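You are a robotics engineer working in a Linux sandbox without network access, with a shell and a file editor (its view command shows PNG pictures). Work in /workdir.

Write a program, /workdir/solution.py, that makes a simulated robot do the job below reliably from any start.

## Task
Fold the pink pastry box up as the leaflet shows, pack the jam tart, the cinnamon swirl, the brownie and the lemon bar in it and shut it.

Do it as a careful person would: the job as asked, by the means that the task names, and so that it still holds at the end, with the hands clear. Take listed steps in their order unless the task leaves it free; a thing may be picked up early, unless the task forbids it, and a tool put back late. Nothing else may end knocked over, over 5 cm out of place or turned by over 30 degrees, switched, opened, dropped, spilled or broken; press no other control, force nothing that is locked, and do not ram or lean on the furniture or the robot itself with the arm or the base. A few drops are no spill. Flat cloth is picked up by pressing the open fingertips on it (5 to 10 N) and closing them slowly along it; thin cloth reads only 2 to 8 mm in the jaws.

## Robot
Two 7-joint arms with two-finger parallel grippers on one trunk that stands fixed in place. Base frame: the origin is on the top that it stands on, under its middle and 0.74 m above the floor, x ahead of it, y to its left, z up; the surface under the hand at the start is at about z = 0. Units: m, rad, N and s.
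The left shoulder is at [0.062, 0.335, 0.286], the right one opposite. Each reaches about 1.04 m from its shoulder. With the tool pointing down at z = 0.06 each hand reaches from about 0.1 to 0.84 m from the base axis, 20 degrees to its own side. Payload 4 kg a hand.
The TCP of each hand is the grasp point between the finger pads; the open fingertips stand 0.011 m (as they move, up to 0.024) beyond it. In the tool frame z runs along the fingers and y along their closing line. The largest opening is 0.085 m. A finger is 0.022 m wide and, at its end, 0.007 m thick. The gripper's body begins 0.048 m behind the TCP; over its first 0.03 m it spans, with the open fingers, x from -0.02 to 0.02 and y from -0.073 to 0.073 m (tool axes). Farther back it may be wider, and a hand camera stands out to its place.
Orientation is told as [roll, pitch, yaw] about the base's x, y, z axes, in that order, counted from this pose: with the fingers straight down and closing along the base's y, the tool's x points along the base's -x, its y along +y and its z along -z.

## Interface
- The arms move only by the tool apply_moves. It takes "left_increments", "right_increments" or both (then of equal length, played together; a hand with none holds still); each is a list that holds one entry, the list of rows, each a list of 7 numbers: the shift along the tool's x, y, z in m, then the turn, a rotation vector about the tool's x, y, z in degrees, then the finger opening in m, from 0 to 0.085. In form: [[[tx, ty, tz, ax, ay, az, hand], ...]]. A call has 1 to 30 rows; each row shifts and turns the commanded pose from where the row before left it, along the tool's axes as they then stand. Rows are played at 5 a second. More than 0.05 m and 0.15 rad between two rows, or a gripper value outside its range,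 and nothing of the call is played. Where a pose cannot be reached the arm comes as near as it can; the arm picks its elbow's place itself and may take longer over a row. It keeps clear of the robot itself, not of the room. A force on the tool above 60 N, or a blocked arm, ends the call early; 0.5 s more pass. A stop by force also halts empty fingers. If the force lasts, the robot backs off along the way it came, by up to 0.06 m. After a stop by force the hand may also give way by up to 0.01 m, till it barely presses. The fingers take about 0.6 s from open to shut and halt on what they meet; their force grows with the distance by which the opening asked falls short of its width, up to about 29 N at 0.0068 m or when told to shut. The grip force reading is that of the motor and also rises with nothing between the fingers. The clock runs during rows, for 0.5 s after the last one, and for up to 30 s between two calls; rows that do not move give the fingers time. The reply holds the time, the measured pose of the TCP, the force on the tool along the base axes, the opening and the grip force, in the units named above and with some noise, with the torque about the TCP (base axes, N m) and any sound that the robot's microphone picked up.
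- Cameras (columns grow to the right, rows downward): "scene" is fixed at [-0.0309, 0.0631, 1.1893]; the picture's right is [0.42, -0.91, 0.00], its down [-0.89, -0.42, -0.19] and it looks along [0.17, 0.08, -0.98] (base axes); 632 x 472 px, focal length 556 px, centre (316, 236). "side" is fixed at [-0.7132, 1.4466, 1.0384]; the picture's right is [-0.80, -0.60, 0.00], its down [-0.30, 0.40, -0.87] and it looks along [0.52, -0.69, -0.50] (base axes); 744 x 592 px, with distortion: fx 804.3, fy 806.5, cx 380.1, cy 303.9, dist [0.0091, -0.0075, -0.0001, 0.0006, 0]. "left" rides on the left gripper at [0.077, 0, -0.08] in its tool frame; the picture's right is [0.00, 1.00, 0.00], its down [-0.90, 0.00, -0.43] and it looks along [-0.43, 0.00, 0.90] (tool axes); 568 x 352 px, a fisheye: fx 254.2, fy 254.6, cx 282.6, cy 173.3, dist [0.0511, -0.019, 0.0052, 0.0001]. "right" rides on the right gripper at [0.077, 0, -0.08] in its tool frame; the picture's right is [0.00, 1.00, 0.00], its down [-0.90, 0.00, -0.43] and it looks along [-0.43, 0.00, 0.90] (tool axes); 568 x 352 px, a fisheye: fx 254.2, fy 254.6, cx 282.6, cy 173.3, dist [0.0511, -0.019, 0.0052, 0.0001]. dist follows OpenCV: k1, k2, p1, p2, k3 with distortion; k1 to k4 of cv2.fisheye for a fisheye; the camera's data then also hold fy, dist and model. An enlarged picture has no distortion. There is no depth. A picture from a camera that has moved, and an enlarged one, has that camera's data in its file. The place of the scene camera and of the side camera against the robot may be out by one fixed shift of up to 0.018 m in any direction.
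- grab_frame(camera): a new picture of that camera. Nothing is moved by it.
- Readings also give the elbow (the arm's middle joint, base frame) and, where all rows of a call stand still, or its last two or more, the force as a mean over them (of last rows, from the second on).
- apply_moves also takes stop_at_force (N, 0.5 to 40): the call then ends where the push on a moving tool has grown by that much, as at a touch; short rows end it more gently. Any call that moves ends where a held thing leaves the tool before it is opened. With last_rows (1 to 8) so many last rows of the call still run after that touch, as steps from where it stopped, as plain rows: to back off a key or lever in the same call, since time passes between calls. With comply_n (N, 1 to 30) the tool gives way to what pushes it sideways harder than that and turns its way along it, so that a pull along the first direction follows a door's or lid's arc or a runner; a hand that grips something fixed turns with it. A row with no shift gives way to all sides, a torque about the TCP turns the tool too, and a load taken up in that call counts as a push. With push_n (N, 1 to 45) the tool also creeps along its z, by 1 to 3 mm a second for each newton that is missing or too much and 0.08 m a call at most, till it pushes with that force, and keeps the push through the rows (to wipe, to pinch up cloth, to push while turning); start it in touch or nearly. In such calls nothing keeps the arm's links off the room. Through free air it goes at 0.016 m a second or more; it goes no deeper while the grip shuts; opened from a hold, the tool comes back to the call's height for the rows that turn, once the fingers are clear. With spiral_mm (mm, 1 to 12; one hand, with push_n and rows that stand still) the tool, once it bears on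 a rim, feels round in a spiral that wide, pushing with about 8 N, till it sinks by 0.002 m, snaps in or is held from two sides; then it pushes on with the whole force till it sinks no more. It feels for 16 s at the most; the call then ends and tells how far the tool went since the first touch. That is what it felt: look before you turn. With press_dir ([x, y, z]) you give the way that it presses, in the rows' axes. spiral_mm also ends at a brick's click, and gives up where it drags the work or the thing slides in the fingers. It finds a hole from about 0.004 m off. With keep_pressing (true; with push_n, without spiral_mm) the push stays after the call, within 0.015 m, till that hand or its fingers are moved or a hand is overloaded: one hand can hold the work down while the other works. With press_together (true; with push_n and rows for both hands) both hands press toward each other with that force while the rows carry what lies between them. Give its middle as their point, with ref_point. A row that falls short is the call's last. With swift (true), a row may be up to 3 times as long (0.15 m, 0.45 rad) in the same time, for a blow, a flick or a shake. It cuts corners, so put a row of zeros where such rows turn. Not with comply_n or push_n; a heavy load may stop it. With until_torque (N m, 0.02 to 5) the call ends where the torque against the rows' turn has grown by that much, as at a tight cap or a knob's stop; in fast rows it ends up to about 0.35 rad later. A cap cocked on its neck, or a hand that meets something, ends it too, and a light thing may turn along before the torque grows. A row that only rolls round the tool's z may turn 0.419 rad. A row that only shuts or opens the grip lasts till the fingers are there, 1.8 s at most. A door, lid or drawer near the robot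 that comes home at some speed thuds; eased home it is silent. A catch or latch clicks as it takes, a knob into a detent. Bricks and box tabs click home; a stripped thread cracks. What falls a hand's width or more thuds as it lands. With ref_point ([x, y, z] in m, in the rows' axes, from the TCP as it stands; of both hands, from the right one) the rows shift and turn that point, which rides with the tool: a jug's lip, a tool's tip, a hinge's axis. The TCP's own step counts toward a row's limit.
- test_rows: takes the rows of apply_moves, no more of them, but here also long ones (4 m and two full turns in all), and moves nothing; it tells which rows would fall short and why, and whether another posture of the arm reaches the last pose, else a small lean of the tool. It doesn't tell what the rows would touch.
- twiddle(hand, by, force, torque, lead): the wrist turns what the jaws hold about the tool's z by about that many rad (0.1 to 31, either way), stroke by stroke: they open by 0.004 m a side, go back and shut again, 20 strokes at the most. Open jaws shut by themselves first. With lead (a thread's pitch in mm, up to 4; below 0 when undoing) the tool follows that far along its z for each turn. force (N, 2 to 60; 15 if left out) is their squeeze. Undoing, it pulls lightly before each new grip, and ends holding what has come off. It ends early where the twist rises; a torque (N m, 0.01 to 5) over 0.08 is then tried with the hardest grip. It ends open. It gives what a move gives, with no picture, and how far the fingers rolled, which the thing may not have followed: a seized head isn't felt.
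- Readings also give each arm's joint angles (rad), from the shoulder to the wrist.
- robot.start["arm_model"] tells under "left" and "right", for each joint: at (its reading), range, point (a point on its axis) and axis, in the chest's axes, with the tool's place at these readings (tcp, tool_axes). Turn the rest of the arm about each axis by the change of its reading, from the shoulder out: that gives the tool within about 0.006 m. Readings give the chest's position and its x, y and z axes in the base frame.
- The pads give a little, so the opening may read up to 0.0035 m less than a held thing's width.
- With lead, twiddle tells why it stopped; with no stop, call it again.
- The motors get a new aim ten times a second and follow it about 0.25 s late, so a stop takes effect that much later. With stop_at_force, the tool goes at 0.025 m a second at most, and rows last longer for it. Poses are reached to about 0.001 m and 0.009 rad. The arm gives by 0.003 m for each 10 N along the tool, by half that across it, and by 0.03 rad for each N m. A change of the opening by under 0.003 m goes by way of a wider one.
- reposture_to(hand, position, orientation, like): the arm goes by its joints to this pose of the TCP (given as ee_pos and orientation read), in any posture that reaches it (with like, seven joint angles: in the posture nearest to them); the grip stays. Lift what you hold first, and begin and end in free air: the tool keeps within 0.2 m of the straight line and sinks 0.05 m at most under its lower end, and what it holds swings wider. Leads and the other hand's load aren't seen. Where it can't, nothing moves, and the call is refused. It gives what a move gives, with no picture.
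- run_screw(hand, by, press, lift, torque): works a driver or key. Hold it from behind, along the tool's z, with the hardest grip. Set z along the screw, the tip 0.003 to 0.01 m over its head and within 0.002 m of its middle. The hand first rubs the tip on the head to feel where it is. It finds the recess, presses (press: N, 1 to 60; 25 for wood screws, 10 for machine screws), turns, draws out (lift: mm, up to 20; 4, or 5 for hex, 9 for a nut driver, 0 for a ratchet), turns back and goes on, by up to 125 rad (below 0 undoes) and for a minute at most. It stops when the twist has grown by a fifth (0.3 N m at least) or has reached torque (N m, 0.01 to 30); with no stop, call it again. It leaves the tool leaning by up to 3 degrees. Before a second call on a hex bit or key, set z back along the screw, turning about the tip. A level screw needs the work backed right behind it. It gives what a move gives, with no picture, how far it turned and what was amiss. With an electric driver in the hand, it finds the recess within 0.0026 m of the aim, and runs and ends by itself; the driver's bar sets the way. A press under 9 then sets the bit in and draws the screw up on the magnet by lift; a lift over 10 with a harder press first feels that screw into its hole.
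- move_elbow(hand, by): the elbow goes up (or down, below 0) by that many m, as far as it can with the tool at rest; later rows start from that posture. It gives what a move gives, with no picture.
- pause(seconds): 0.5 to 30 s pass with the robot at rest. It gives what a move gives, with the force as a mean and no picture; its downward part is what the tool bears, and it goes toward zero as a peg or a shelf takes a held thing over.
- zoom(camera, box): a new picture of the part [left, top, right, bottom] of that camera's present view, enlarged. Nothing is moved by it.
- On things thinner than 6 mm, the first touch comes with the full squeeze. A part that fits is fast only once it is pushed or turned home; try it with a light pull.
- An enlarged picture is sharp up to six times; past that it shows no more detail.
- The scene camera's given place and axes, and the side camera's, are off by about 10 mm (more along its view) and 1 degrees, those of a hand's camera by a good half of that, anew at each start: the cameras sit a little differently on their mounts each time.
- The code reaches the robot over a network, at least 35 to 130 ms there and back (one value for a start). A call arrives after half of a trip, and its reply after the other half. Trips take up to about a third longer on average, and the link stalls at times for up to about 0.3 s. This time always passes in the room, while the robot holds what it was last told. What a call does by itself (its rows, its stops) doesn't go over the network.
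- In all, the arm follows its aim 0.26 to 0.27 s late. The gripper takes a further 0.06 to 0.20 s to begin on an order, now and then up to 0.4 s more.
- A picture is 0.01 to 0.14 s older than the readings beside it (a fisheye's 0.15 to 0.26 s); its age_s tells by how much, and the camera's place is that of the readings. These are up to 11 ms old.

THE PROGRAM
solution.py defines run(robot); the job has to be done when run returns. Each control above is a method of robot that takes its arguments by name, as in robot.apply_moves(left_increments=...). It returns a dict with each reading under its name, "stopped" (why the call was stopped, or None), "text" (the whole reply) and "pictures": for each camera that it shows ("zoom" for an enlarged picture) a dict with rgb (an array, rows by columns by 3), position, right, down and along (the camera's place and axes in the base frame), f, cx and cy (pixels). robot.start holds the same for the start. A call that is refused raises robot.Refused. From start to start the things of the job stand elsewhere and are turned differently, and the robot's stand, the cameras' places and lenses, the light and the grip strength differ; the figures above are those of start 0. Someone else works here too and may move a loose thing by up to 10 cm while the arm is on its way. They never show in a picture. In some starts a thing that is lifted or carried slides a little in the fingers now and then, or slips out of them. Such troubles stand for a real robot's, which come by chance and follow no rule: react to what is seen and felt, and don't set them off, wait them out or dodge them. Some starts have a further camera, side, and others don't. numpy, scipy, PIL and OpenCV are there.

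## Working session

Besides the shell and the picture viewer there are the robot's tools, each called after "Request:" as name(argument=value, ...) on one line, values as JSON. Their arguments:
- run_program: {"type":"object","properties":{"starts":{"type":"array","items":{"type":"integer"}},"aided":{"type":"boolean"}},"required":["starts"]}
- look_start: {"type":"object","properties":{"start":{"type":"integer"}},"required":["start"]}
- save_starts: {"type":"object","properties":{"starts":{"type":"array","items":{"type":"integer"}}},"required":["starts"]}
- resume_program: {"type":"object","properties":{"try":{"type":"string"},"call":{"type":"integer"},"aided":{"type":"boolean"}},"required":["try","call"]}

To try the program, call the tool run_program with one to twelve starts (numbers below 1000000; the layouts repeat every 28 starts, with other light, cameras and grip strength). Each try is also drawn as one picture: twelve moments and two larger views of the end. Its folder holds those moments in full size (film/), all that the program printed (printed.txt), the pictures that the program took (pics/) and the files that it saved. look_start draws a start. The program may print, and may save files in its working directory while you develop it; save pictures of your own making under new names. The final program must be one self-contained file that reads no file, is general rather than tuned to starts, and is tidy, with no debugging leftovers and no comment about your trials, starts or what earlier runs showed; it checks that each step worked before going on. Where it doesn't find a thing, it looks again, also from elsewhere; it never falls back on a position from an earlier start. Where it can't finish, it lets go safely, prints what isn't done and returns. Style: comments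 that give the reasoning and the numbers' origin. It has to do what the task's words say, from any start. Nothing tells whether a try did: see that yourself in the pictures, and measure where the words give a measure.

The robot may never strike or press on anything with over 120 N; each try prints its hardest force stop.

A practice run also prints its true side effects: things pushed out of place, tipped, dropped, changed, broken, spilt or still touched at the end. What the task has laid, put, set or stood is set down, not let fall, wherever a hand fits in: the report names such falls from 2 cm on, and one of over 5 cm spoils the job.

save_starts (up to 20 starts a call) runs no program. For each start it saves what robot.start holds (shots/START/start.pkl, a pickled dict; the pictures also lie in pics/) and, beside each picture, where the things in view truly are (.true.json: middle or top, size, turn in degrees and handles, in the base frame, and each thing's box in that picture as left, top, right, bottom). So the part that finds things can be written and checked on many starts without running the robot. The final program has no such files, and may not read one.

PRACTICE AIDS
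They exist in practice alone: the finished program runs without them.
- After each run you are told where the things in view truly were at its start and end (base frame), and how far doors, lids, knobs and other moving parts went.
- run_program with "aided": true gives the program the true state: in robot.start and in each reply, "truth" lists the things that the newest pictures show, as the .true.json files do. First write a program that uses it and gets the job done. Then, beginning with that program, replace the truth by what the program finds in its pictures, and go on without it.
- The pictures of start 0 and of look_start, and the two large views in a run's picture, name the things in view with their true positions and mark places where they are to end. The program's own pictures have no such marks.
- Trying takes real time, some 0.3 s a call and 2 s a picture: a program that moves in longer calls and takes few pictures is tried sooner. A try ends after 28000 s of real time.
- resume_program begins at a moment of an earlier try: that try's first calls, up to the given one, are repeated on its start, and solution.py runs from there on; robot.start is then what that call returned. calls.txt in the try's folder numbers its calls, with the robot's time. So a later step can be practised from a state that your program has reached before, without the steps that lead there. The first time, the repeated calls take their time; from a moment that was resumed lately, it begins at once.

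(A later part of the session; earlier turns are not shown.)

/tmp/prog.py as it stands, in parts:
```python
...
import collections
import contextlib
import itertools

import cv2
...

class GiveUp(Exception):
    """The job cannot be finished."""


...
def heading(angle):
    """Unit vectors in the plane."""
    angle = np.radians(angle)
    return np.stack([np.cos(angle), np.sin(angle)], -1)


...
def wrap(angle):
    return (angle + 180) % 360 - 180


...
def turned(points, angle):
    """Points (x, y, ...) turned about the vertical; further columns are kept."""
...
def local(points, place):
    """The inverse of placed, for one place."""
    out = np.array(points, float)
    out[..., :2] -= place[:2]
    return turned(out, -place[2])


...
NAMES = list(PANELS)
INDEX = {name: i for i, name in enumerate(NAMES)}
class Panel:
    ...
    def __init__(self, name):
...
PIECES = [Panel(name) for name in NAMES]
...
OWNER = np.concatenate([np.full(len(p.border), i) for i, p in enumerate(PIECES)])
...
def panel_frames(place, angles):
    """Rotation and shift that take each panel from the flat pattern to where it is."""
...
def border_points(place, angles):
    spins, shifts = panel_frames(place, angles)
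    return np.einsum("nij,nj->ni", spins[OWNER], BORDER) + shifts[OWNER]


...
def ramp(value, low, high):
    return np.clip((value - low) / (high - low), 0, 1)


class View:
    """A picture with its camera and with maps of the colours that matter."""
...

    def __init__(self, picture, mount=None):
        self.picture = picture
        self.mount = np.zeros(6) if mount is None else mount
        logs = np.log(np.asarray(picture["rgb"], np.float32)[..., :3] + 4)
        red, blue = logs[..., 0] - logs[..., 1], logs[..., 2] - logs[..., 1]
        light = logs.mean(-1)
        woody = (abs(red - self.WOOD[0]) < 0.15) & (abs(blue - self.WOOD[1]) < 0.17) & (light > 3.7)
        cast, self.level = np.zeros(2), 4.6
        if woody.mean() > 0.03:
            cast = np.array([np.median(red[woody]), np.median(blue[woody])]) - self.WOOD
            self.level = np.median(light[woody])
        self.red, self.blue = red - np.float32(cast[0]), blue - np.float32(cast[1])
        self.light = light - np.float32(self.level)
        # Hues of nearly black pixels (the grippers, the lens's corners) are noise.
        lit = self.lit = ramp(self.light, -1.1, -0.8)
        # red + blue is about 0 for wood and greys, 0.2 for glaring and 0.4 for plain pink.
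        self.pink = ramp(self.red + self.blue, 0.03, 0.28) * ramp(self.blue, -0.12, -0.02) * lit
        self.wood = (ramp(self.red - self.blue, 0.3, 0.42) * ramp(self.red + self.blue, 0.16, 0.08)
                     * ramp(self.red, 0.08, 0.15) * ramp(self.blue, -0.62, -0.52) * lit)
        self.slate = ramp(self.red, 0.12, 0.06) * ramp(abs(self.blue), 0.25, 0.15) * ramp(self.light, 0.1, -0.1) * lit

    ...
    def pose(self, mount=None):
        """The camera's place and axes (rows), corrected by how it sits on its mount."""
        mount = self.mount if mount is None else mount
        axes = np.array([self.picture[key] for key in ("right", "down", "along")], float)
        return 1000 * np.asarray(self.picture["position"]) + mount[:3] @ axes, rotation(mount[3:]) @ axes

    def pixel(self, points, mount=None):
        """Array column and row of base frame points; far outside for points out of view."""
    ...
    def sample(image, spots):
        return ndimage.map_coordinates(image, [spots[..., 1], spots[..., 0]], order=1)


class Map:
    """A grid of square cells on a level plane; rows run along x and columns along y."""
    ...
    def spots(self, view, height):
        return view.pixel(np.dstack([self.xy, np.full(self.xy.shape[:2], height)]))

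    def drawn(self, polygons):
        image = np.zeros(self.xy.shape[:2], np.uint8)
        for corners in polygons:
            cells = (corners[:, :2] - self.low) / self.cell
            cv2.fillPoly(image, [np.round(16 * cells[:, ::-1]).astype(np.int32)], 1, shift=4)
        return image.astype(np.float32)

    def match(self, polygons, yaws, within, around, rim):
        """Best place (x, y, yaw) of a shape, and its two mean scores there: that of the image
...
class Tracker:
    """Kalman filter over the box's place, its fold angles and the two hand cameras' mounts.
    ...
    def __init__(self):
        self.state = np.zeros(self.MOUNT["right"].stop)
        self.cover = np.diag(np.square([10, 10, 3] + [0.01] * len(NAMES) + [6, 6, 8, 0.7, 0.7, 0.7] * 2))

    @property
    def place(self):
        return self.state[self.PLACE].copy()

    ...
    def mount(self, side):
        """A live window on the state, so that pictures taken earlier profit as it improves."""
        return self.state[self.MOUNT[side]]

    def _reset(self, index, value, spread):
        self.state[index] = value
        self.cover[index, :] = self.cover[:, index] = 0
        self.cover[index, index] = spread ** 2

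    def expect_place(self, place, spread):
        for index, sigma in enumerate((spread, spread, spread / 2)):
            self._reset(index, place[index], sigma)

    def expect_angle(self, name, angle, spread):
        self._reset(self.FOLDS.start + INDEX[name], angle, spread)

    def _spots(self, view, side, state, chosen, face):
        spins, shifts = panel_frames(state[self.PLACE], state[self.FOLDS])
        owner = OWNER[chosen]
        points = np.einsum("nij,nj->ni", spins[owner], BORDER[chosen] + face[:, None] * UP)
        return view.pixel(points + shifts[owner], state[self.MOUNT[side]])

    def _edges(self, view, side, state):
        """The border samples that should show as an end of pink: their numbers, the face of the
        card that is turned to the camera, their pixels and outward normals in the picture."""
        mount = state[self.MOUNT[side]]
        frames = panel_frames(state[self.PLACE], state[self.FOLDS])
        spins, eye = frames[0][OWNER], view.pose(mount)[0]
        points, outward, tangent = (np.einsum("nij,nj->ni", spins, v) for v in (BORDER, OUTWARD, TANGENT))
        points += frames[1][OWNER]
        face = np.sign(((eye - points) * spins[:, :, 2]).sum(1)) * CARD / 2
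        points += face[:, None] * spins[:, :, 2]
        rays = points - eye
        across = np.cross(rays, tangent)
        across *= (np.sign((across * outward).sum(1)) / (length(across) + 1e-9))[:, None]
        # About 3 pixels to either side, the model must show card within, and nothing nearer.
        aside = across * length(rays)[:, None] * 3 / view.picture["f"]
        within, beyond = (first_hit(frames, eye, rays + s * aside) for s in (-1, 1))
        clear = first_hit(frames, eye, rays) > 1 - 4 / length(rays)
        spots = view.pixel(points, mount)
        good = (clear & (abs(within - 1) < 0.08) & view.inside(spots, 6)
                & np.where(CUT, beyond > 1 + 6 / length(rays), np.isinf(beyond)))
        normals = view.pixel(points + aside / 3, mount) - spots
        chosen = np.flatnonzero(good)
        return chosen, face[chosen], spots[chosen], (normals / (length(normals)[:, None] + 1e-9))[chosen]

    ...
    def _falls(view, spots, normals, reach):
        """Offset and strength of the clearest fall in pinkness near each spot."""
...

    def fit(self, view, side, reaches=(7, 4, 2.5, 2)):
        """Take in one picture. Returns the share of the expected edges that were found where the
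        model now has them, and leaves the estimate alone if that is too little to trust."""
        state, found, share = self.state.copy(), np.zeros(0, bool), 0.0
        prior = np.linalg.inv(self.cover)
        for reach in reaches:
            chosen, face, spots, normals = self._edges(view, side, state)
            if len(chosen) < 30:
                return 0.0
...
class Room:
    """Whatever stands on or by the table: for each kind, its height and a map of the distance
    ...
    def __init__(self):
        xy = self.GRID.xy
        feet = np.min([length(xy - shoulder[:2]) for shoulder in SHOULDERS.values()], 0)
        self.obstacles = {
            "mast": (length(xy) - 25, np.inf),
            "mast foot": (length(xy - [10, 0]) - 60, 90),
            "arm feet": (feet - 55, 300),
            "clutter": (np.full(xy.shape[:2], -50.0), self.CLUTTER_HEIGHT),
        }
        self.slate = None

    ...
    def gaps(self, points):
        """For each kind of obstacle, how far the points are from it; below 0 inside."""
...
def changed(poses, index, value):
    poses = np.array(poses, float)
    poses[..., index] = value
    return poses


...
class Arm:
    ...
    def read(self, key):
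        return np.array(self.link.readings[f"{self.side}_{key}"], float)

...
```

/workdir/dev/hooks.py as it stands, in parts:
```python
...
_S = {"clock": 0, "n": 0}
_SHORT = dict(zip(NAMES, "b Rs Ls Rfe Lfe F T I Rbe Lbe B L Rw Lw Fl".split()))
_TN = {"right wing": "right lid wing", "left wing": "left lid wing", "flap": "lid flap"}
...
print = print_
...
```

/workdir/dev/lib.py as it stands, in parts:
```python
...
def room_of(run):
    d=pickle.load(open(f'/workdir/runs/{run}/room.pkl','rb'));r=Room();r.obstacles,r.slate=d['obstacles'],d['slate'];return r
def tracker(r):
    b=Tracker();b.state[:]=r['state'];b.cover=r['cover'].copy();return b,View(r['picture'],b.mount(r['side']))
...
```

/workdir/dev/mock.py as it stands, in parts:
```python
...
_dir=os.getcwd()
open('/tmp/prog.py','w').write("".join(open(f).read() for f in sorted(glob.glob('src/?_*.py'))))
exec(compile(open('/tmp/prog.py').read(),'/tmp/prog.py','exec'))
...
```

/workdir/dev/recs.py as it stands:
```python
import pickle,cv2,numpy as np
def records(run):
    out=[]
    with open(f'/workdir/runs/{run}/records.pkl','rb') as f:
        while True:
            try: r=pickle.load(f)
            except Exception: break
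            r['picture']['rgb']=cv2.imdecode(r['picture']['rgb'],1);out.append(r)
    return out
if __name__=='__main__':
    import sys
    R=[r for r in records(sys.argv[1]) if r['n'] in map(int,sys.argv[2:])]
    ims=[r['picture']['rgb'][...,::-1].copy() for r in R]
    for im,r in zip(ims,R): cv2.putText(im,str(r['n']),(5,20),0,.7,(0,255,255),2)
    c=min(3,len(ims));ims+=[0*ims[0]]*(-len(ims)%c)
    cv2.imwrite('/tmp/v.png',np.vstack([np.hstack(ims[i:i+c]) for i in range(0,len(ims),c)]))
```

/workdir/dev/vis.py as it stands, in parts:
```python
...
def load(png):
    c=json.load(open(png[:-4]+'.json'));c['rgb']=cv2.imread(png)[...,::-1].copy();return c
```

View /tmp/v.png

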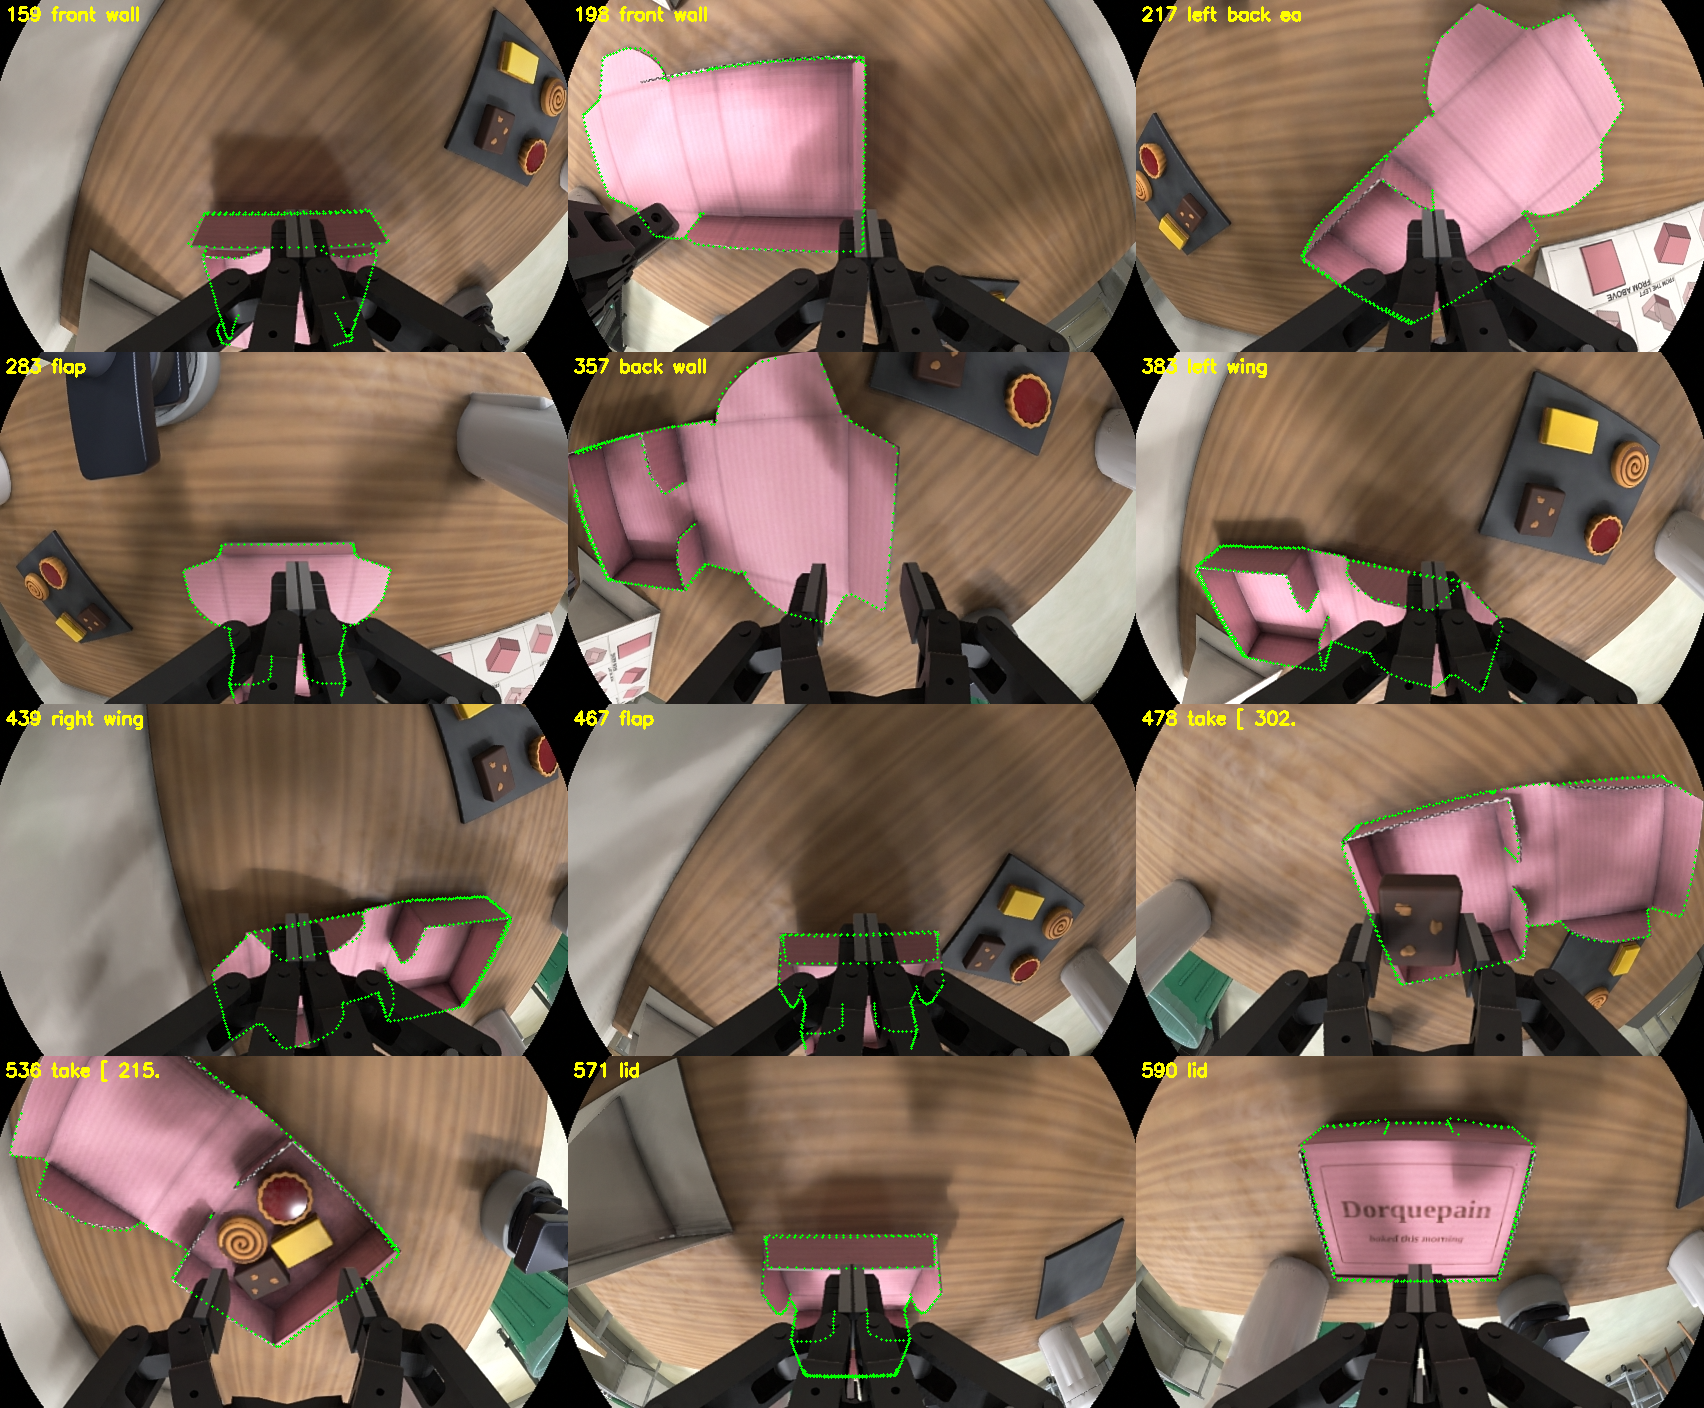

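```bash
cd /workdir && cat > /tmp/p2.py <<'EOF'
exec(open('/workdir/dev/lib.py').read())
def shadows(eye,place,angles):
    out=[]
    for piece,spin,shift in zip(PIECES,*panel_frames(place,angles)):
        c=piece.corners@spin.T+shift
        out.append(eye+(c-eye)*eye[2]/np.maximum(eye[2]-c[:,2:],20))
    return out
def belied(b,v,room):
    grid=Map(b.place[:2]-380,b.place[:2]+380,2.5);spots=grid.spots(v,0)
    sh=shadows(v.pose()[0],b.place,b.angles);card=grid.drawn(sh)>0
    g=dict(room.gaps(np.dstack([grid.xy,0*card])))
    free=(g['slate']>25)&(g['clutter']>0)
    pink=(v.sample(v.pink,spots)>.6)&~ndimage.binary_dilation(card,iterations=2)&free
    wood=(v.sample(v.wood,spots)>.6)&ndimage.binary_erosion(card,iterations=2)&~ndimage.binary_dilation(grid.drawn(sh[:1])>0,iterations=6)
    return [ndimage.binary_opening(m).sum()*.0625 for m in(pink,wood)]
rng=np.random.default_rng(0)
for run in ('039_start4','044_start4'):
  room=room_of(run)
  for r in records(run):
    if 'look' not in r['caller'] or (run[:3]=='039' and r['n']>159): continue
    b,v=tracker(r)
    if r['n']==317: continue
    s=b.fit(v,r['side']);t=time.time();m=belied(b,v,room);dt=time.time()-t
    o=[]
    for k in range(5):
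        b,v=tracker(r);d=rng.uniform(12,40);b.state[:2]+=d*heading(rng.uniform(0,360));b.state[2]+=rng.normal()*3
        s2=b.fit(v,r['side']);m2=belied(b,v,room)
        o.append(f'{d:.0f}:{s2:.2f}/{m2[0]:.0f}/{m2[1]:.0f}' if s2>0 or sum(m2)<8 else '-')
    print(r['n'],str(r['tag'])[:10],f'{s:.2f} {m[0]:.1f} {m[1]:.1f}',' '.join(x for x in o if x!='-'))
EOF
OMP_NUM_THREADS=1 python3 /tmp/p2.py | awk '{printf "%s | ", $0; if (NR%3==0) print ""}'
```

```text
25 left side 0.75 0.0 0.0 12:0.74/0/0 | 29 left side 0.80 0.0 0.0  | 33 left side 0.84 0.0 0.0  | 
51 left side 0.73 0.0 0.0 14:0.56/0/0 19:0.53/0/0 | 54 right side 0.44 0.0 0.0  | 62 right side 0.77 0.0 0.0  | 
65 right side 0.85 0.0 0.0  | 69 right side 0.81 0.0 0.0 12:0.48/0/1 | 87 right side 0.57 0.0 0.0 15:0.46/0/0 | 
91 right fron 0.73 0.0 0.0  | 95 right fron 0.79 0.0 0.0 14:0.52/0/16 | 105 right fron 0.70 11.7 0.0  | 
108 left front 0.64 5.9 0.0  | 116 left front 0.54 0.0 1.6  | 119 left front 0.71 0.0 0.0 14:0.44/0/15 | 
123 left front 0.74 0.0 0.0  | 133 left front 0.71 0.0 0.0  | 137 front wall 0.44 0.0 0.0  | 
141 front wall 0.46 0.0 0.0  | 159 front wall 0.37 0.0 0.0 15:0.00/1/2 25:0.00/2/2 | 163 front wall 0.69 0.0 0.0  | 
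167 front wall 0.67 0.0 0.0 22:0.37/43/3 | 198 front wall 0.69 6.6 0.0 17:0.41/6/2 12:0.59/7/0 | 203 left back  0.78 0.0 0.0  | 
207 left back  0.79 0.0 0.0  | 217 left back  0.77 0.0 0.0  | 220 right back 0.52 0.3 0.0  | 
228 right back 0.60 0.0 0.0  | 232 right back 0.61 0.0 0.0  | 236 right back 0.68 0.0 0.0  | 
246 right back 0.68 0.0 0.0  | 249 flap 0.54 0.0 0.8  | 257 flap 0.56 0.3 0.0  | 
261 flap 0.58 0.0 0.0  | 265 flap 0.65 0.0 0.0  | 283 flap 0.62 0.0 0.0  | 
286 back wall 0.53 0.0 0.0  | 294 back wall 0.64 0.3 0.3  | 297 back wall 0.46 0.0 0.0  | 
301 back wall 0.57 0.0 0.0  | 319 back wall 0.66 0.0 0.0  | 327 back wall 0.65 0.0 0.0  | 
330 back wall 0.48 0.0 1.7  | 334 back wall 0.50 0.0 2.2  | 357 back wall 0.58 0.0 0.3  | 
361 left wing 0.39 253.9 19.2  | 365 left wing 0.00 46.6 9.2  | 383 left wing 0.49 0.0 0.0  | 
385 right wing 0.69 0.0 0.0  | 393 right wing 0.69 0.0 0.0 19:0.36/5/50 | 396 right wing 0.61 0.0 0.0  | 
406 right wing 0.69 0.0 0.0  | 414 right wing 0.64 0.0 0.0 23:0.41/48/7 | 417 right wing 0.49 0.0 0.0  | 
421 right wing 0.00 108.9 2.9  | 439 right wing 0.46 0.0 0.0 13:0.43/0/0 | 441 flap 0.61 0.0 0.0  | 
449 flap 0.57 0.0 0.0  | 453 flap 0.58 0.0 0.0  | 457 flap 0.00 80.7 2.8  | 
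467 flap 0.52 0.0 0.0  | 478 take [ 302 0.62 0.0 7.4  | 485 take [ 302 0.62 0.0 0.0  | 
495 take [ 336 0.55 0.0 0.0  | 502 take [ 336 0.68 0.0 0.0  | 512 take [ 250 0.39 0.0 33.7  | 
519 take [ 250 0.69 0.0 0.0  | 529 take [ 215 0.48 0.0 7.3  | 536 take [ 215 0.48 0.0 0.0  | 
538 lid 0.46 0.0 0.0  | 546 lid 0.73 0.0 0.0 15:0.65/0/0 19:0.39/20/3 38:0.59/45/12 | 556 lid 0.51 0.0 0.0  | 
564 lid 0.62 0.0 0.0 12:0.51/0/0 | 567 lid 0.62 0.0 0.0 14:0.00/1/4 | 571 lid 0.66 0.3 0.0  | 
590 lid 0.62 0.0 0.0  | 
```

```bash
cd /workdir && python3 - <<'EOF'
import re
p='src/a_geo.py';s=open(p).read()
s=s.replace('''class GiveUp(Exception):''','''class OutOfReach(Trouble):
    """An arm cannot do it from here; the box has to stand elsewhere."""


class GiveUp(Exception):''')
s=s.replace("import contextlib\n","import contextlib\nimport copy\n")
open(p,'w').write(s)

p='src/b_view.py';s=open(p).read()
s=s.replace('''    def __init__(self, picture, mount=None):
        self.picture = picture
        self.mount = np.zeros(6) if mount is None else mount
''','''    def __init__(self, picture, side, mount, laden=False):
        self.picture, self.side, self.mount, self.laden = picture, side, mount, laden
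''')
s=s.replace('''        self.pink = ramp(self.red + self.blue, 0.03, 0.28) * ramp(self.blue, -0.12, -0.02) * lit
''','''        self.pink = (ramp(self.red + self.blue, 0.03, 0.28) * ramp(self.blue, -0.12, -0.02)
                     * ramp(self.red, 0.9, 0.75) * lit)   # jam is redder
''')
s=s.replace('''        self.cover = np.diag(np.square([10, 10, 3] + [0.01] * len(NAMES) + [6, 6, 8, 0.7, 0.7, 0.7] * 2))
''','''        self.cover = np.diag(np.square([10, 10, 3] + [0.01] * len(NAMES) + [6, 6, 8, 0.7, 0.7, 0.7] * 2))
        self.loose = np.zeros(len(self.state), bool)
''')
s=s.replace('''    def expect_place(self, place, spread):
        for index, sigma in enumerate((spread, spread, spread / 2)):
            self._reset(index, place[index], sigma)

    def expect_angle(self, name, angle, spread):
        self._reset(self.FOLDS.start + INDEX[name], angle, spread)

    def _spots(self, view, side, state, chosen, face):''','''    def expect_place(self, place, spread):
        """The box has been handled, which may also have bent the folds that are not locked."""
        for index, sigma in enumerate((spread, spread, spread / 2)):
            self._reset(index, place[index], sigma)
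        self.cover += np.diag(2.5 ** 2 * self.loose)

    def expect_angles(self, angles, spread):
        for name, angle in angles.items():
            self._reset(self.FOLDS.start + INDEX[name], angle, spread)
            self.loose[self.FOLDS.start + INDEX[name]] = spread > 1

    def _spots(self, view, state, chosen, face):''')
s=s.replace("return view.pixel(points + shifts[owner], state[self.MOUNT[side]])","return view.pixel(points + shifts[owner], state[self.MOUNT[view.side]])")
s=s.replace("def _edges(self, view, side, state):","def _edges(self, view, state):").replace("        mount = state[self.MOUNT[side]]\n","        mount = state[self.MOUNT[view.side]]\n")
i=s.index("    def fit(self")
s=s[:i]+'''    def _fit(self, view, reaches):
        """Take in one picture, unless it shows too few edges. Returns the number that it shows."""
        state, found = self.state.copy(), np.zeros(0, bool)
        prior = np.linalg.inv(self.cover)
        for reach in reaches:
            chosen, face, spots, normals = self._edges(view, state)
            if len(chosen) < 30:
                return 0
            offset, strength = self._falls(view, spots, normals, reach)
            slopes = np.zeros((len(chosen), len(state) + 1))
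            for index in np.r_[:self.FOLDS.stop, self.MOUNT[view.side]]:
                if self.cover[index, index] > 1e-3:
                    moved = state.copy()
                    moved[index] += 0.05
                    slopes[:, index] = ((self._spots(view, moved, chosen, face) - spots) * normals).sum(1) / 0.05
            slopes[abs(slopes) > 100] = 0
            slopes[:, -1] = 1   # blur moves all edges outward alike, by a fraction of a pixel
            step = np.zeros(len(state) + 1)
            for scale in (reach / 2, reach / 3, max(reach / 5, 0.6)):
                miss = offset - slopes @ step
                # Neighbouring samples err together, so each counts as if good to 1.5 pixels.
                weight = ramp(strength, 0.15, 0.4) / (1 + (miss / scale) ** 2) ** 2 / 1.5 ** 2
                known = slopes.T @ (weight[:, None] * slopes) + np.diag(np.append(0 * state, 4))
                known[:-1, :-1] += prior
                pull = slopes.T @ (weight * offset) + np.append(prior @ (self.state - state), 0)
                step = np.linalg.solve(known, pull)
            state += step[:-1]
            found = (strength > 0.2) & (abs(offset - slopes @ step) < 1)
        if found.sum() < max(20, 0.25 * (view.sample(view.light, spots) > -0.9).sum()):
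            return 0
        self.state[:] = state
        self.cover = np.linalg.inv(known)[:-1, :-1]
        return found.sum()

    def _silhouette(self, view):
        """The panels' corners, cast on the table along the camera's rays."""
        eye = view.pose()[0]
        corners = [piece.corners @ spin.T + shift
                   for piece, spin, shift in zip(PIECES, *panel_frames(self.place, self.angles))]
        return [eye + (c - eye) * eye[2] / np.maximum(eye[2] - c[:, 2:], 20) for c in corners]

    def _belied(self, view):
        """The area, in square cm, in which a picture contradicts the estimate: card that juts out
        of its silhouette, or table within. Pastries can pass for wood, in the box or in the hand."""
        grid, panels = Map(self.place[:2] - 400, self.place[:2] + 400, 2.5), self._silhouette(view)
        spots, card = grid.spots(view, 0), grid.drawn(panels) > 0
        pink = (view.sample(view.pink, spots) > 0.6) & (view.sample(view.lit, spots) > 0.9)
        jutting = ndimage.binary_propagation(card, mask=pink | card) & ~ndimage.binary_dilation(card, iterations=2)
        bare = (view.sample(view.wood, spots) > 0.6) & ndimage.binary_erosion(card, iterations=2)
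        bare &= ~ndimage.binary_dilation(grid.drawn(panels[:1]), iterations=8) & (not view.laden)
        return ndimage.binary_opening(jutting | bare).sum() * grid.cell ** 2 / 100

    def _seek(self, views, grid, yaws):
        """Put the estimate where the silhouette matches best; several views need a flat blank."""
        pink = wood = 0
        for view in views:
            spots = grid.spots(view, 0)
            pink, wood = pink + view.sample(view.pink, spots), wood + view.sample(view.wood, spots)
        evidence = (pink - wood) / (pink + wood + 0.3)
        # The silhouette changes a little with the place, hence the second round.
        for _ in range(2):
            panels = [local(corners, self.place) for corners in self._silhouette(views[0])]
            self.expect_place(grid.match(panels, yaws, evidence, -evidence, 25)[0], 8)
            yaws = self.place[2] + np.arange(-6, 7, 2)

    def explain(self, views, guesses=({},), search=None):
        """Fit each guess at the fold angles to the pictures, and go on with the one that accounts
        for most edges; the first wins a tie. With search = (grid, yaws), the box is sought there.
        If every guess is belied by more than a thumb's area, nothing is changed."""
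        best = (0, None)
        for rank, angles in enumerate(guesses):
            trial = copy.deepcopy(self)
            trial.expect_angles(angles, 6)
            if search:
                trial._seek(views, *search)
            edges = sum(trial._fit(view, (9, 6, 4, 2.5, 2) if search else (7, 4, 2.5, 2)) for view in views)
            belied = min(trial._belied(view) for view in views)
            score = edges - 2 * belied - 4 * (rank > 0)
            if belied < 12 and score > best[0]:
                best = (score, trial)
        if best[1]:
            self.state[:], self.cover, self.loose = best[1].state, best[1].cover, best[1].loose
        return best[1] is not None
'''
open(p,'w').write(s)
EOF
cat > dev/lib.py <<'EOF'
import glob,sys,pickle,time
sys.path.insert(0,'/workdir/dev')
open('/tmp/prog.py','w').write("".join(open(f).read() for f in sorted(glob.glob('/workdir/src/?_*.py'))))
exec(compile(open('/tmp/prog.py').read(),'/tmp/prog.py','exec'))
np.set_printoptions(precision=1,suppress=True,linewidth=220)
from recs import records
SH=dict(zip(NAMES,"b Rs Ls Rfe Lfe F T I Rbe Lbe B L Rw Lw Fl".split()))
def angs(a,skip=(0,90)): return " ".join(f"{SH[n]}={x:.0f}" for n,x in zip(NAMES,a) if min(abs(x-s) for s in skip)>1.6)
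def room_of(run):
    d=pickle.load(open(f'/workdir/runs/{run}/room.pkl','rb'));r=Room();r.obstacles,r.slate=d['obstacles'],d['slate'];return r
def tracker(r):
    b=Tracker();b.state[:]=r['state'];b.cover=r['cover'].copy();b.loose=r.get('loose',b.loose).copy()
    return b,View(r['picture'],r['side'],b.mount(r['side']),r.get('laden',False))
def overlay(b,v,txt=''):
    im=v.picture['rgb'][...,::-1].copy()
    ch,face,spots,n=b._edges(v,b.state)
    for s in spots: cv2.circle(im,(int(round(s[0])),int(round(s[1]))),1,(0,255,0),-1)
    cv2.putText(im,txt,(5,20),0,.6,(0,255,255),2);return im
def mont(ims,c=3,f='/tmp/v.png'):
    c=min(c,len(ims));ims=ims+[0*ims[0]]*(-len(ims)%c)
    cv2.imwrite(f,np.vstack([np.hstack(ims[i:i+c]) for i in range(0,len(ims),c)]))
def err(b,t):
    e=b.place-t[0];e[2]=wrap(e[2]);e[:2]=turned(e[:2],-t[0][2])
    return f"{e} "+" ".join(f"{SH[n]}{x:+.0f}" for n,x in zip(NAMES,b.angles-t[1]) if abs(x)>3)
EOF
cat > /tmp/p3.py <<'EOF'
exec(open('/workdir/dev/lib.py').read())
R={r['n']:r for r in records('039_start4') if r['n']<=159};R.update({r['n']:r for r in records('044_start4')})
R[1183]=[r for r in records('043_start4') if r['n']==183][0]
def scan(name,top=90): return [{name:a} for a in range(top,-1,-12)]
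rng=np.random.default_rng(1)
for n,g in ((51,scan('left side')),(87,scan('right side')),(105,scan('right front ear')),(133,scan('left front ear')),(217,scan('left back ear')),(246,scan('right back ear')),
     (283,scan('flap')),(383,scan('left wing')),(439,scan('right wing')),(467,scan('flap')),
     (1183,[dict(zip(('front wall','wall top','inner wall'),a)) for a in ((90,88,91),(89,75,105),(44,30,5),(48,45,25),(46,52,50),(51,50,65))])):
    r=R[n];b,v=tracker(r)
    b.loose[3:18]=abs(b.angles)>20;b.expect_place(b.place,3)
    t=time.time();ok=b.explain([v],g[::-1]);print(n,r['tag'],ok,err(b,r['truth']),f'bel {b._belied(v):.1f} {time.time()-t:.1f}s')
for n in (33,87,198,217,228,257,357,393,449,485,536,546,590):
    r=R[n];o=[]
    for k in range(3):
        b,v=tracker(r);b.state[:2]+=100*heading(rng.uniform(0,360));b.state[2]+=rng.uniform(-30,30)
        t=time.time();ok=b.explain([v],search=(Map(b.place[:2]-400,b.place[:2]+400,4),b.place[2]+np.arange(-60,61,4)))
        o.append(f'{ok} {err(b,r["truth"]) if ok else ""}')
    print(n,o,f'{time.time()-t:.1f}s')
EOF
OMP_NUM_THREADS=1 python3 /tmp/p3.py
```

```text
51 left side True [-0.   1.4 -0.7]  bel 0.0 1.3s
87 right side True [ 0.8  0.9 -0.7] Rbe-3 bel 0.0 1.2s
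105 right front ear True [ 2.9 -0.4 -0.6] Rfe+4 bel 0.0 1.2s
133 left front ear True [-0.2 -2.2 -0.8] Lfe+7 bel 0.0 1.2s
217 left back ear True [ 1.  -0.7 -0.3] Lbe-84 bel 0.0 1.3s
246 right back ear True [-1.1  0.7 -0.5] Rbe-17 bel 0.0 1.2s
283 flap True [-0.9  1.3  0.2]  bel 0.0 1.2s
383 left wing True [ 0.6  0.6 -0.9]  bel 0.0 1.2s
439 right wing True [-1.6 -0.6 -0.5] Rw-22 bel 0.0 1.2s
467 flap True [ 0.1 -1.5 -0.6] Fl+9 bel 0.0 1.2s
1183 front wall True [ 1.2 -0.7 -0. ] Rs+6 Rfe+4 Lfe+6 T+5 I-5 bel 0.0 0.9s
33 ['True [ 0.3  0.6 -0.6] ', 'True [ 0.3  0.6 -0.6] ', 'True [ 0.3  0.6 -0.6] '] 1.6s
87 ['True [ 1.   1.4 -0.6] Rfe-4 Rbe-3', 'True [ 1.   1.5 -0.5] Rfe-4 Rbe-3', 'True [ 1.   1.4 -0.6] Rfe-4 Rbe-3'] 1.6s
198 ['True [-1.7 -2.8 -0.5] ', 'True [-1.6 -2.9 -0.5] ', 'True [-2.  -2.3 -0.5] '] 1.7s
217 ['True [ 0.9 -0.6 -0.4] ', 'True [ 0.9 -0.6 -0.4] ', 'True [ 0.9 -0.6 -0.4] '] 1.6s
228 ['True [-1.2 -2.4 -0.7] ', 'True [-2.  -2.1 -0.9] ', 'True [-2.  -2.1 -0.9] '] 1.6s
257 ['True [ 0.7 -2.4  0.2] ', 'True [ 0.7 -2.5  0.2] ', 'True [ 0.7 -2.5  0.2] '] 1.7s
357 ['True [ 1.   1.4 -0.7] B-45', 'True [ 1.   1.6 -0.7] B-45', 'True [ 1.   1.6 -0.7] B-45'] 1.8s
393 ['True [ 0.3 -0.6 -0.3] ', 'True [ 0.3 -0.7 -0.3] ', 'True [ 0.3 -0.7 -0.2] '] 2.0s
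449 ['True [-0.8 -0.8 -0.6] ', 'False ', 'True [-0.8 -0.9 -0.7] '] 2.0s
485 ['True [ 0.2  0.4 -0.4] ', 'True [ 0.2  0.6 -0.4] ', 'True [ 0.2  0.6 -0.4] '] 2.3s
536 ['True [-2.  -1.7 -1.4] ', 'True [-0.7 -2.  -1.4] ', 'True [-2.7  0.7 -0.7] '] 2.2s
546 ['True [ 0.8 -0.9  0.1] ', 'True [ 0.8 -0.7  0.1] ', 'True [ 0.7 -0.8  0.1] '] 2.0s
590 ['True [ 1.4  5.6 -0.5] Rbe-7 Lbe-5 L-4', 'False ', 'True [ 0.9 -0.8 -0.3] Rbe-7 Lbe-5 L-3'] 1.5s
```

```bash
cd /workdir && cat > /tmp/p4.py <<'EOF'
exec(open('/workdir/dev/lib.py').read())
R={r['n']:r for r in records('039_start4') if r['n']<=159};R.update({r['n']:r for r in records('044_start4')})
ims=[]
for n,name in ((217,'left back ear'),(246,'right back ear'),(257,'right back ear'),(133,'left front ear'),(439,'right wing'),(485,'right wing')):
    r=R[n];b,v=tracker(r);b.explain([v])
    c=v.pixel(border_points(b.place,b.angles)[OWNER==INDEX[name]]).mean(0).astype(int)
    x,y=np.clip(c[0]-70,0,428),np.clip(c[1]-50,0,252)
    im=v.picture['rgb'][y:y+100,x:x+140,::-1];pk=(v.pink[y:y+100,x:x+140]*255).astype('u1')
    s=np.clip((v.red+v.blue)[y:y+100,x:x+140]*400,0,255).astype('u1')
    for a in (im,cv2.cvtColor(pk,8),cv2.cvtColor(s,8)): ims.append(cv2.resize(a,None,fx=2,fy=2,interpolation=cv2.INTER_CUBIC))
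mont(ims,6)
EOF
OMP_NUM_THREADS=1 python3 /tmp/p4.py
```

```text
(no output)
```

View /tmp/v.png

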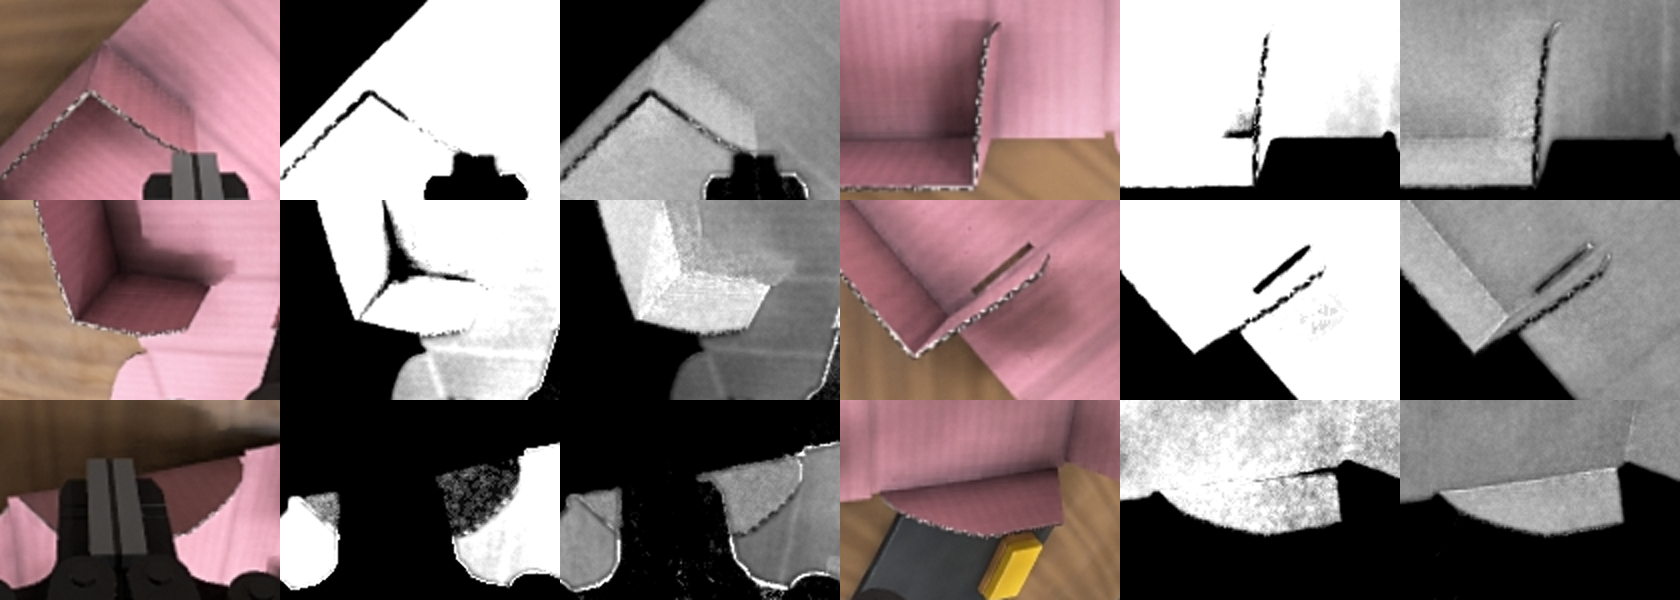

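```bash
cd /workdir && cat > /tmp/p5.py <<'EOF'
exec(open('/workdir/dev/lib.py').read())
R={r['n']:r for r in records('039_start4') if r['n']<=159};R.update({r['n']:r for r in records('044_start4')})
def scan(name,top=90): return [{name:a} for a in range(top,-1,-12)]
for top,dark in ((.28,-1.1),(.28,-1.6),(.4,-1.6),(.5,-1.6),(.6,-1.6)):
    def tr(r):
        b,v=tracker(r)
        v.pink=ramp(v.red+v.blue,.03,top)*ramp(v.blue,-.12,-.02)*ramp(v.red,.9,.75)*ramp(v.light,dark,dark+.3)
        return b,v
    rng=np.random.default_rng(0);E=[];A=[];N=[]
    for n,r in R.items():
        if 'look' not in r['caller'] or n in (317,357,361,365,421,457): continue
        b,v=tr(r);t=r['truth']
        b.expect_place(t[0]+rng.normal(size=3)*[2,2,.7],3)
        lo=[i for i in range(1,15) if abs(t[1][i])>10 and not(n>=198 and i<8)]
        b.expect_angles({NAMES[i]:t[1][i]+rng.normal()*3 for i in lo},4)
        if n>=198: b.expect_angles({NAMES[i]:t[1][i] for i in range(1,8)},.5)
        N.append(b._fit(v,(7,4,2.5,2)))
        e=b.place-t[0];e[2]=wrap(e[2]);E.append(e);A+=list((b.angles-t[1])[lo])
    o=[]
    for n,name in ((105,'right front ear'),(133,'left front ear'),(217,'left back ear'),(246,'right back ear'),(439,'right wing'),(467,'flap'),(383,'left wing')):
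        r=R[n];sc=[]
        for g in scan(name):
            b,v=tr(r);b.loose[3:18]=abs(b.angles)>20;b.expect_place(b.place,3);b.expect_angles(g,6)
            sc.append((b._fit(v,(7,4,2.5,2)),b.angle(name)-r['truth'][1][INDEX[name]]))
        good=max([s for s,e in sc if abs(e)<5],default=0);bad=max([s for s,e in sc if abs(e)>=5],default=0)
        o.append(f'{good}/{bad}')
    print(top,dark,'place rms',np.sqrt(np.mean(np.square(E),0)).round(2).tolist(),'max',np.abs(E).max(0),'angle rms %.2f'%np.sqrt(np.mean(np.square(A))),'edges',np.mean(N).round(),min(N),o)
EOF
OMP_NUM_THREADS=1 python3 /tmp/p5.py
```

```text
0.28 -1.1 place rms [1.38, 1.16, 0.52] max [4.1 3.  1.4] angle rms 2.74 edges 114.0 0 ['101/95', '0/92', '166/167', '117/142', '123/126', '44/45', '130/129']
0.28 -1.6 place rms [1.38, 1.17, 0.53] max [4.2 3.  1.3] angle rms 2.74 edges 114.0 0 ['101/95', '0/92', '169/168', '116/149', '120/126', '46/45', '129/128']
0.4 -1.6 place rms [1.37, 1.21, 0.54] max [4.1 3.1 1.4] angle rms 2.77 edges 114.0 0 ['101/93', '0/101', '158/164', '122/126', '130/135', '42/42', '142/142']
0.5 -1.6 place rms [1.39, 1.2, 0.53] max [4.1 3.  1.4] angle rms 2.75 edges 111.0 0 ['98/91', '0/104', '163/161', '122/125', '132/133', '36/39', '156/154']
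0.6 -1.6 place rms [1.39, 1.18, 0.54] max [3.8 2.9 1.4] angle rms 2.75 edges 109.0 0 ['98/91', '0/99', '156/163', '123/124', '132/133', '31/38', '150/151']
```

```bash
cd /workdir && cat > /tmp/p4.py <<'EOF'
exec(open('/workdir/dev/lib.py').read())
R={r['n']:r for r in records('039_start4') if r['n']<=159};R.update({r['n']:r for r in records('044_start4')})
ims=[]
for n,name in ((217,'left back ear'),(246,'right back ear'),(133,'left front ear'),(105,'right front ear'),(439,'right wing'),(485,'right wing')):
    r=R[n];b,v=tracker(r);b.expect_angles(dict(zip(NAMES,r['truth'][1])),.01);b.expect_place(b.place,3);b._fit(v,(7,4,2.5,2));print(n,err(b,r['truth']),angs(r['truth'][1]),b.mount(r['side']))
    c=v.pixel(border_points(b.place,b.angles)[OWNER==INDEX[name]]).mean(0).astype(int)
    x,y=np.clip(c[0]-70,0,428),np.clip(c[1]-50,0,252)
    im=cv2.resize(v.picture['rgb'][y:y+100,x:x+140,::-1],None,fx=4,fy=4,interpolation=cv2.INTER_CUBIC)
    ch,face,spots,nn=b._edges(v,b.state);off,st=b._falls(v,spots,nn,4)
    for s,o,k,q in zip(spots,off,st,nn):
        cv2.circle(im,tuple(((s-[x,y]+.5)*4).astype(int).tolist()),2,(0,255,0),-1)
        if k>.2: cv2.circle(im,tuple(((s+o*q-[x,y]+.5)*4).astype(int).tolist()),2,(255,0,0),-1)
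    ims.append(im)
mont(ims,3)
EOF
OMP_NUM_THREADS=1 python3 /tmp/p4.py
```

```text
217 [ 0.7 -1.1 -0.3]  T=88 Lbe=86 [-5.1 -1.8 -6.6  0.1  0.1 -0.6]
246 [-1.5  0.4 -0.6]  T=88 Rbe=83 Lbe=85 [-0.7 -0.5 -5.3 -0.5 -0.3 -0.4]
133 [ 0.6 -2.  -1.1]  Rs=84 Ls=78 Rfe=86 Lfe=84 [-4.8 -1.1 -6.4  0.   0.2 -0.6]
105 [ 3.1 -0.8 -0.5]  Rs=77 Ls=84 Rfe=86 [-4.2 -0.7 -6.7  0.   0.2 -0.6]
439 [-1.2 -0.3 -0.4]  T=88 Rbe=82 Lbe=85 B=15 Fl=36 [-5.8 -2.2 -7.   0.1  0.1 -0.5]
485 [ 0.2  0.5 -0.5]  T=88 Rbe=82 Lbe=85 B=16 Rw=88 Fl=69 [-0.3  0.2 -5.5 -0.6 -0.2 -0.2]
```

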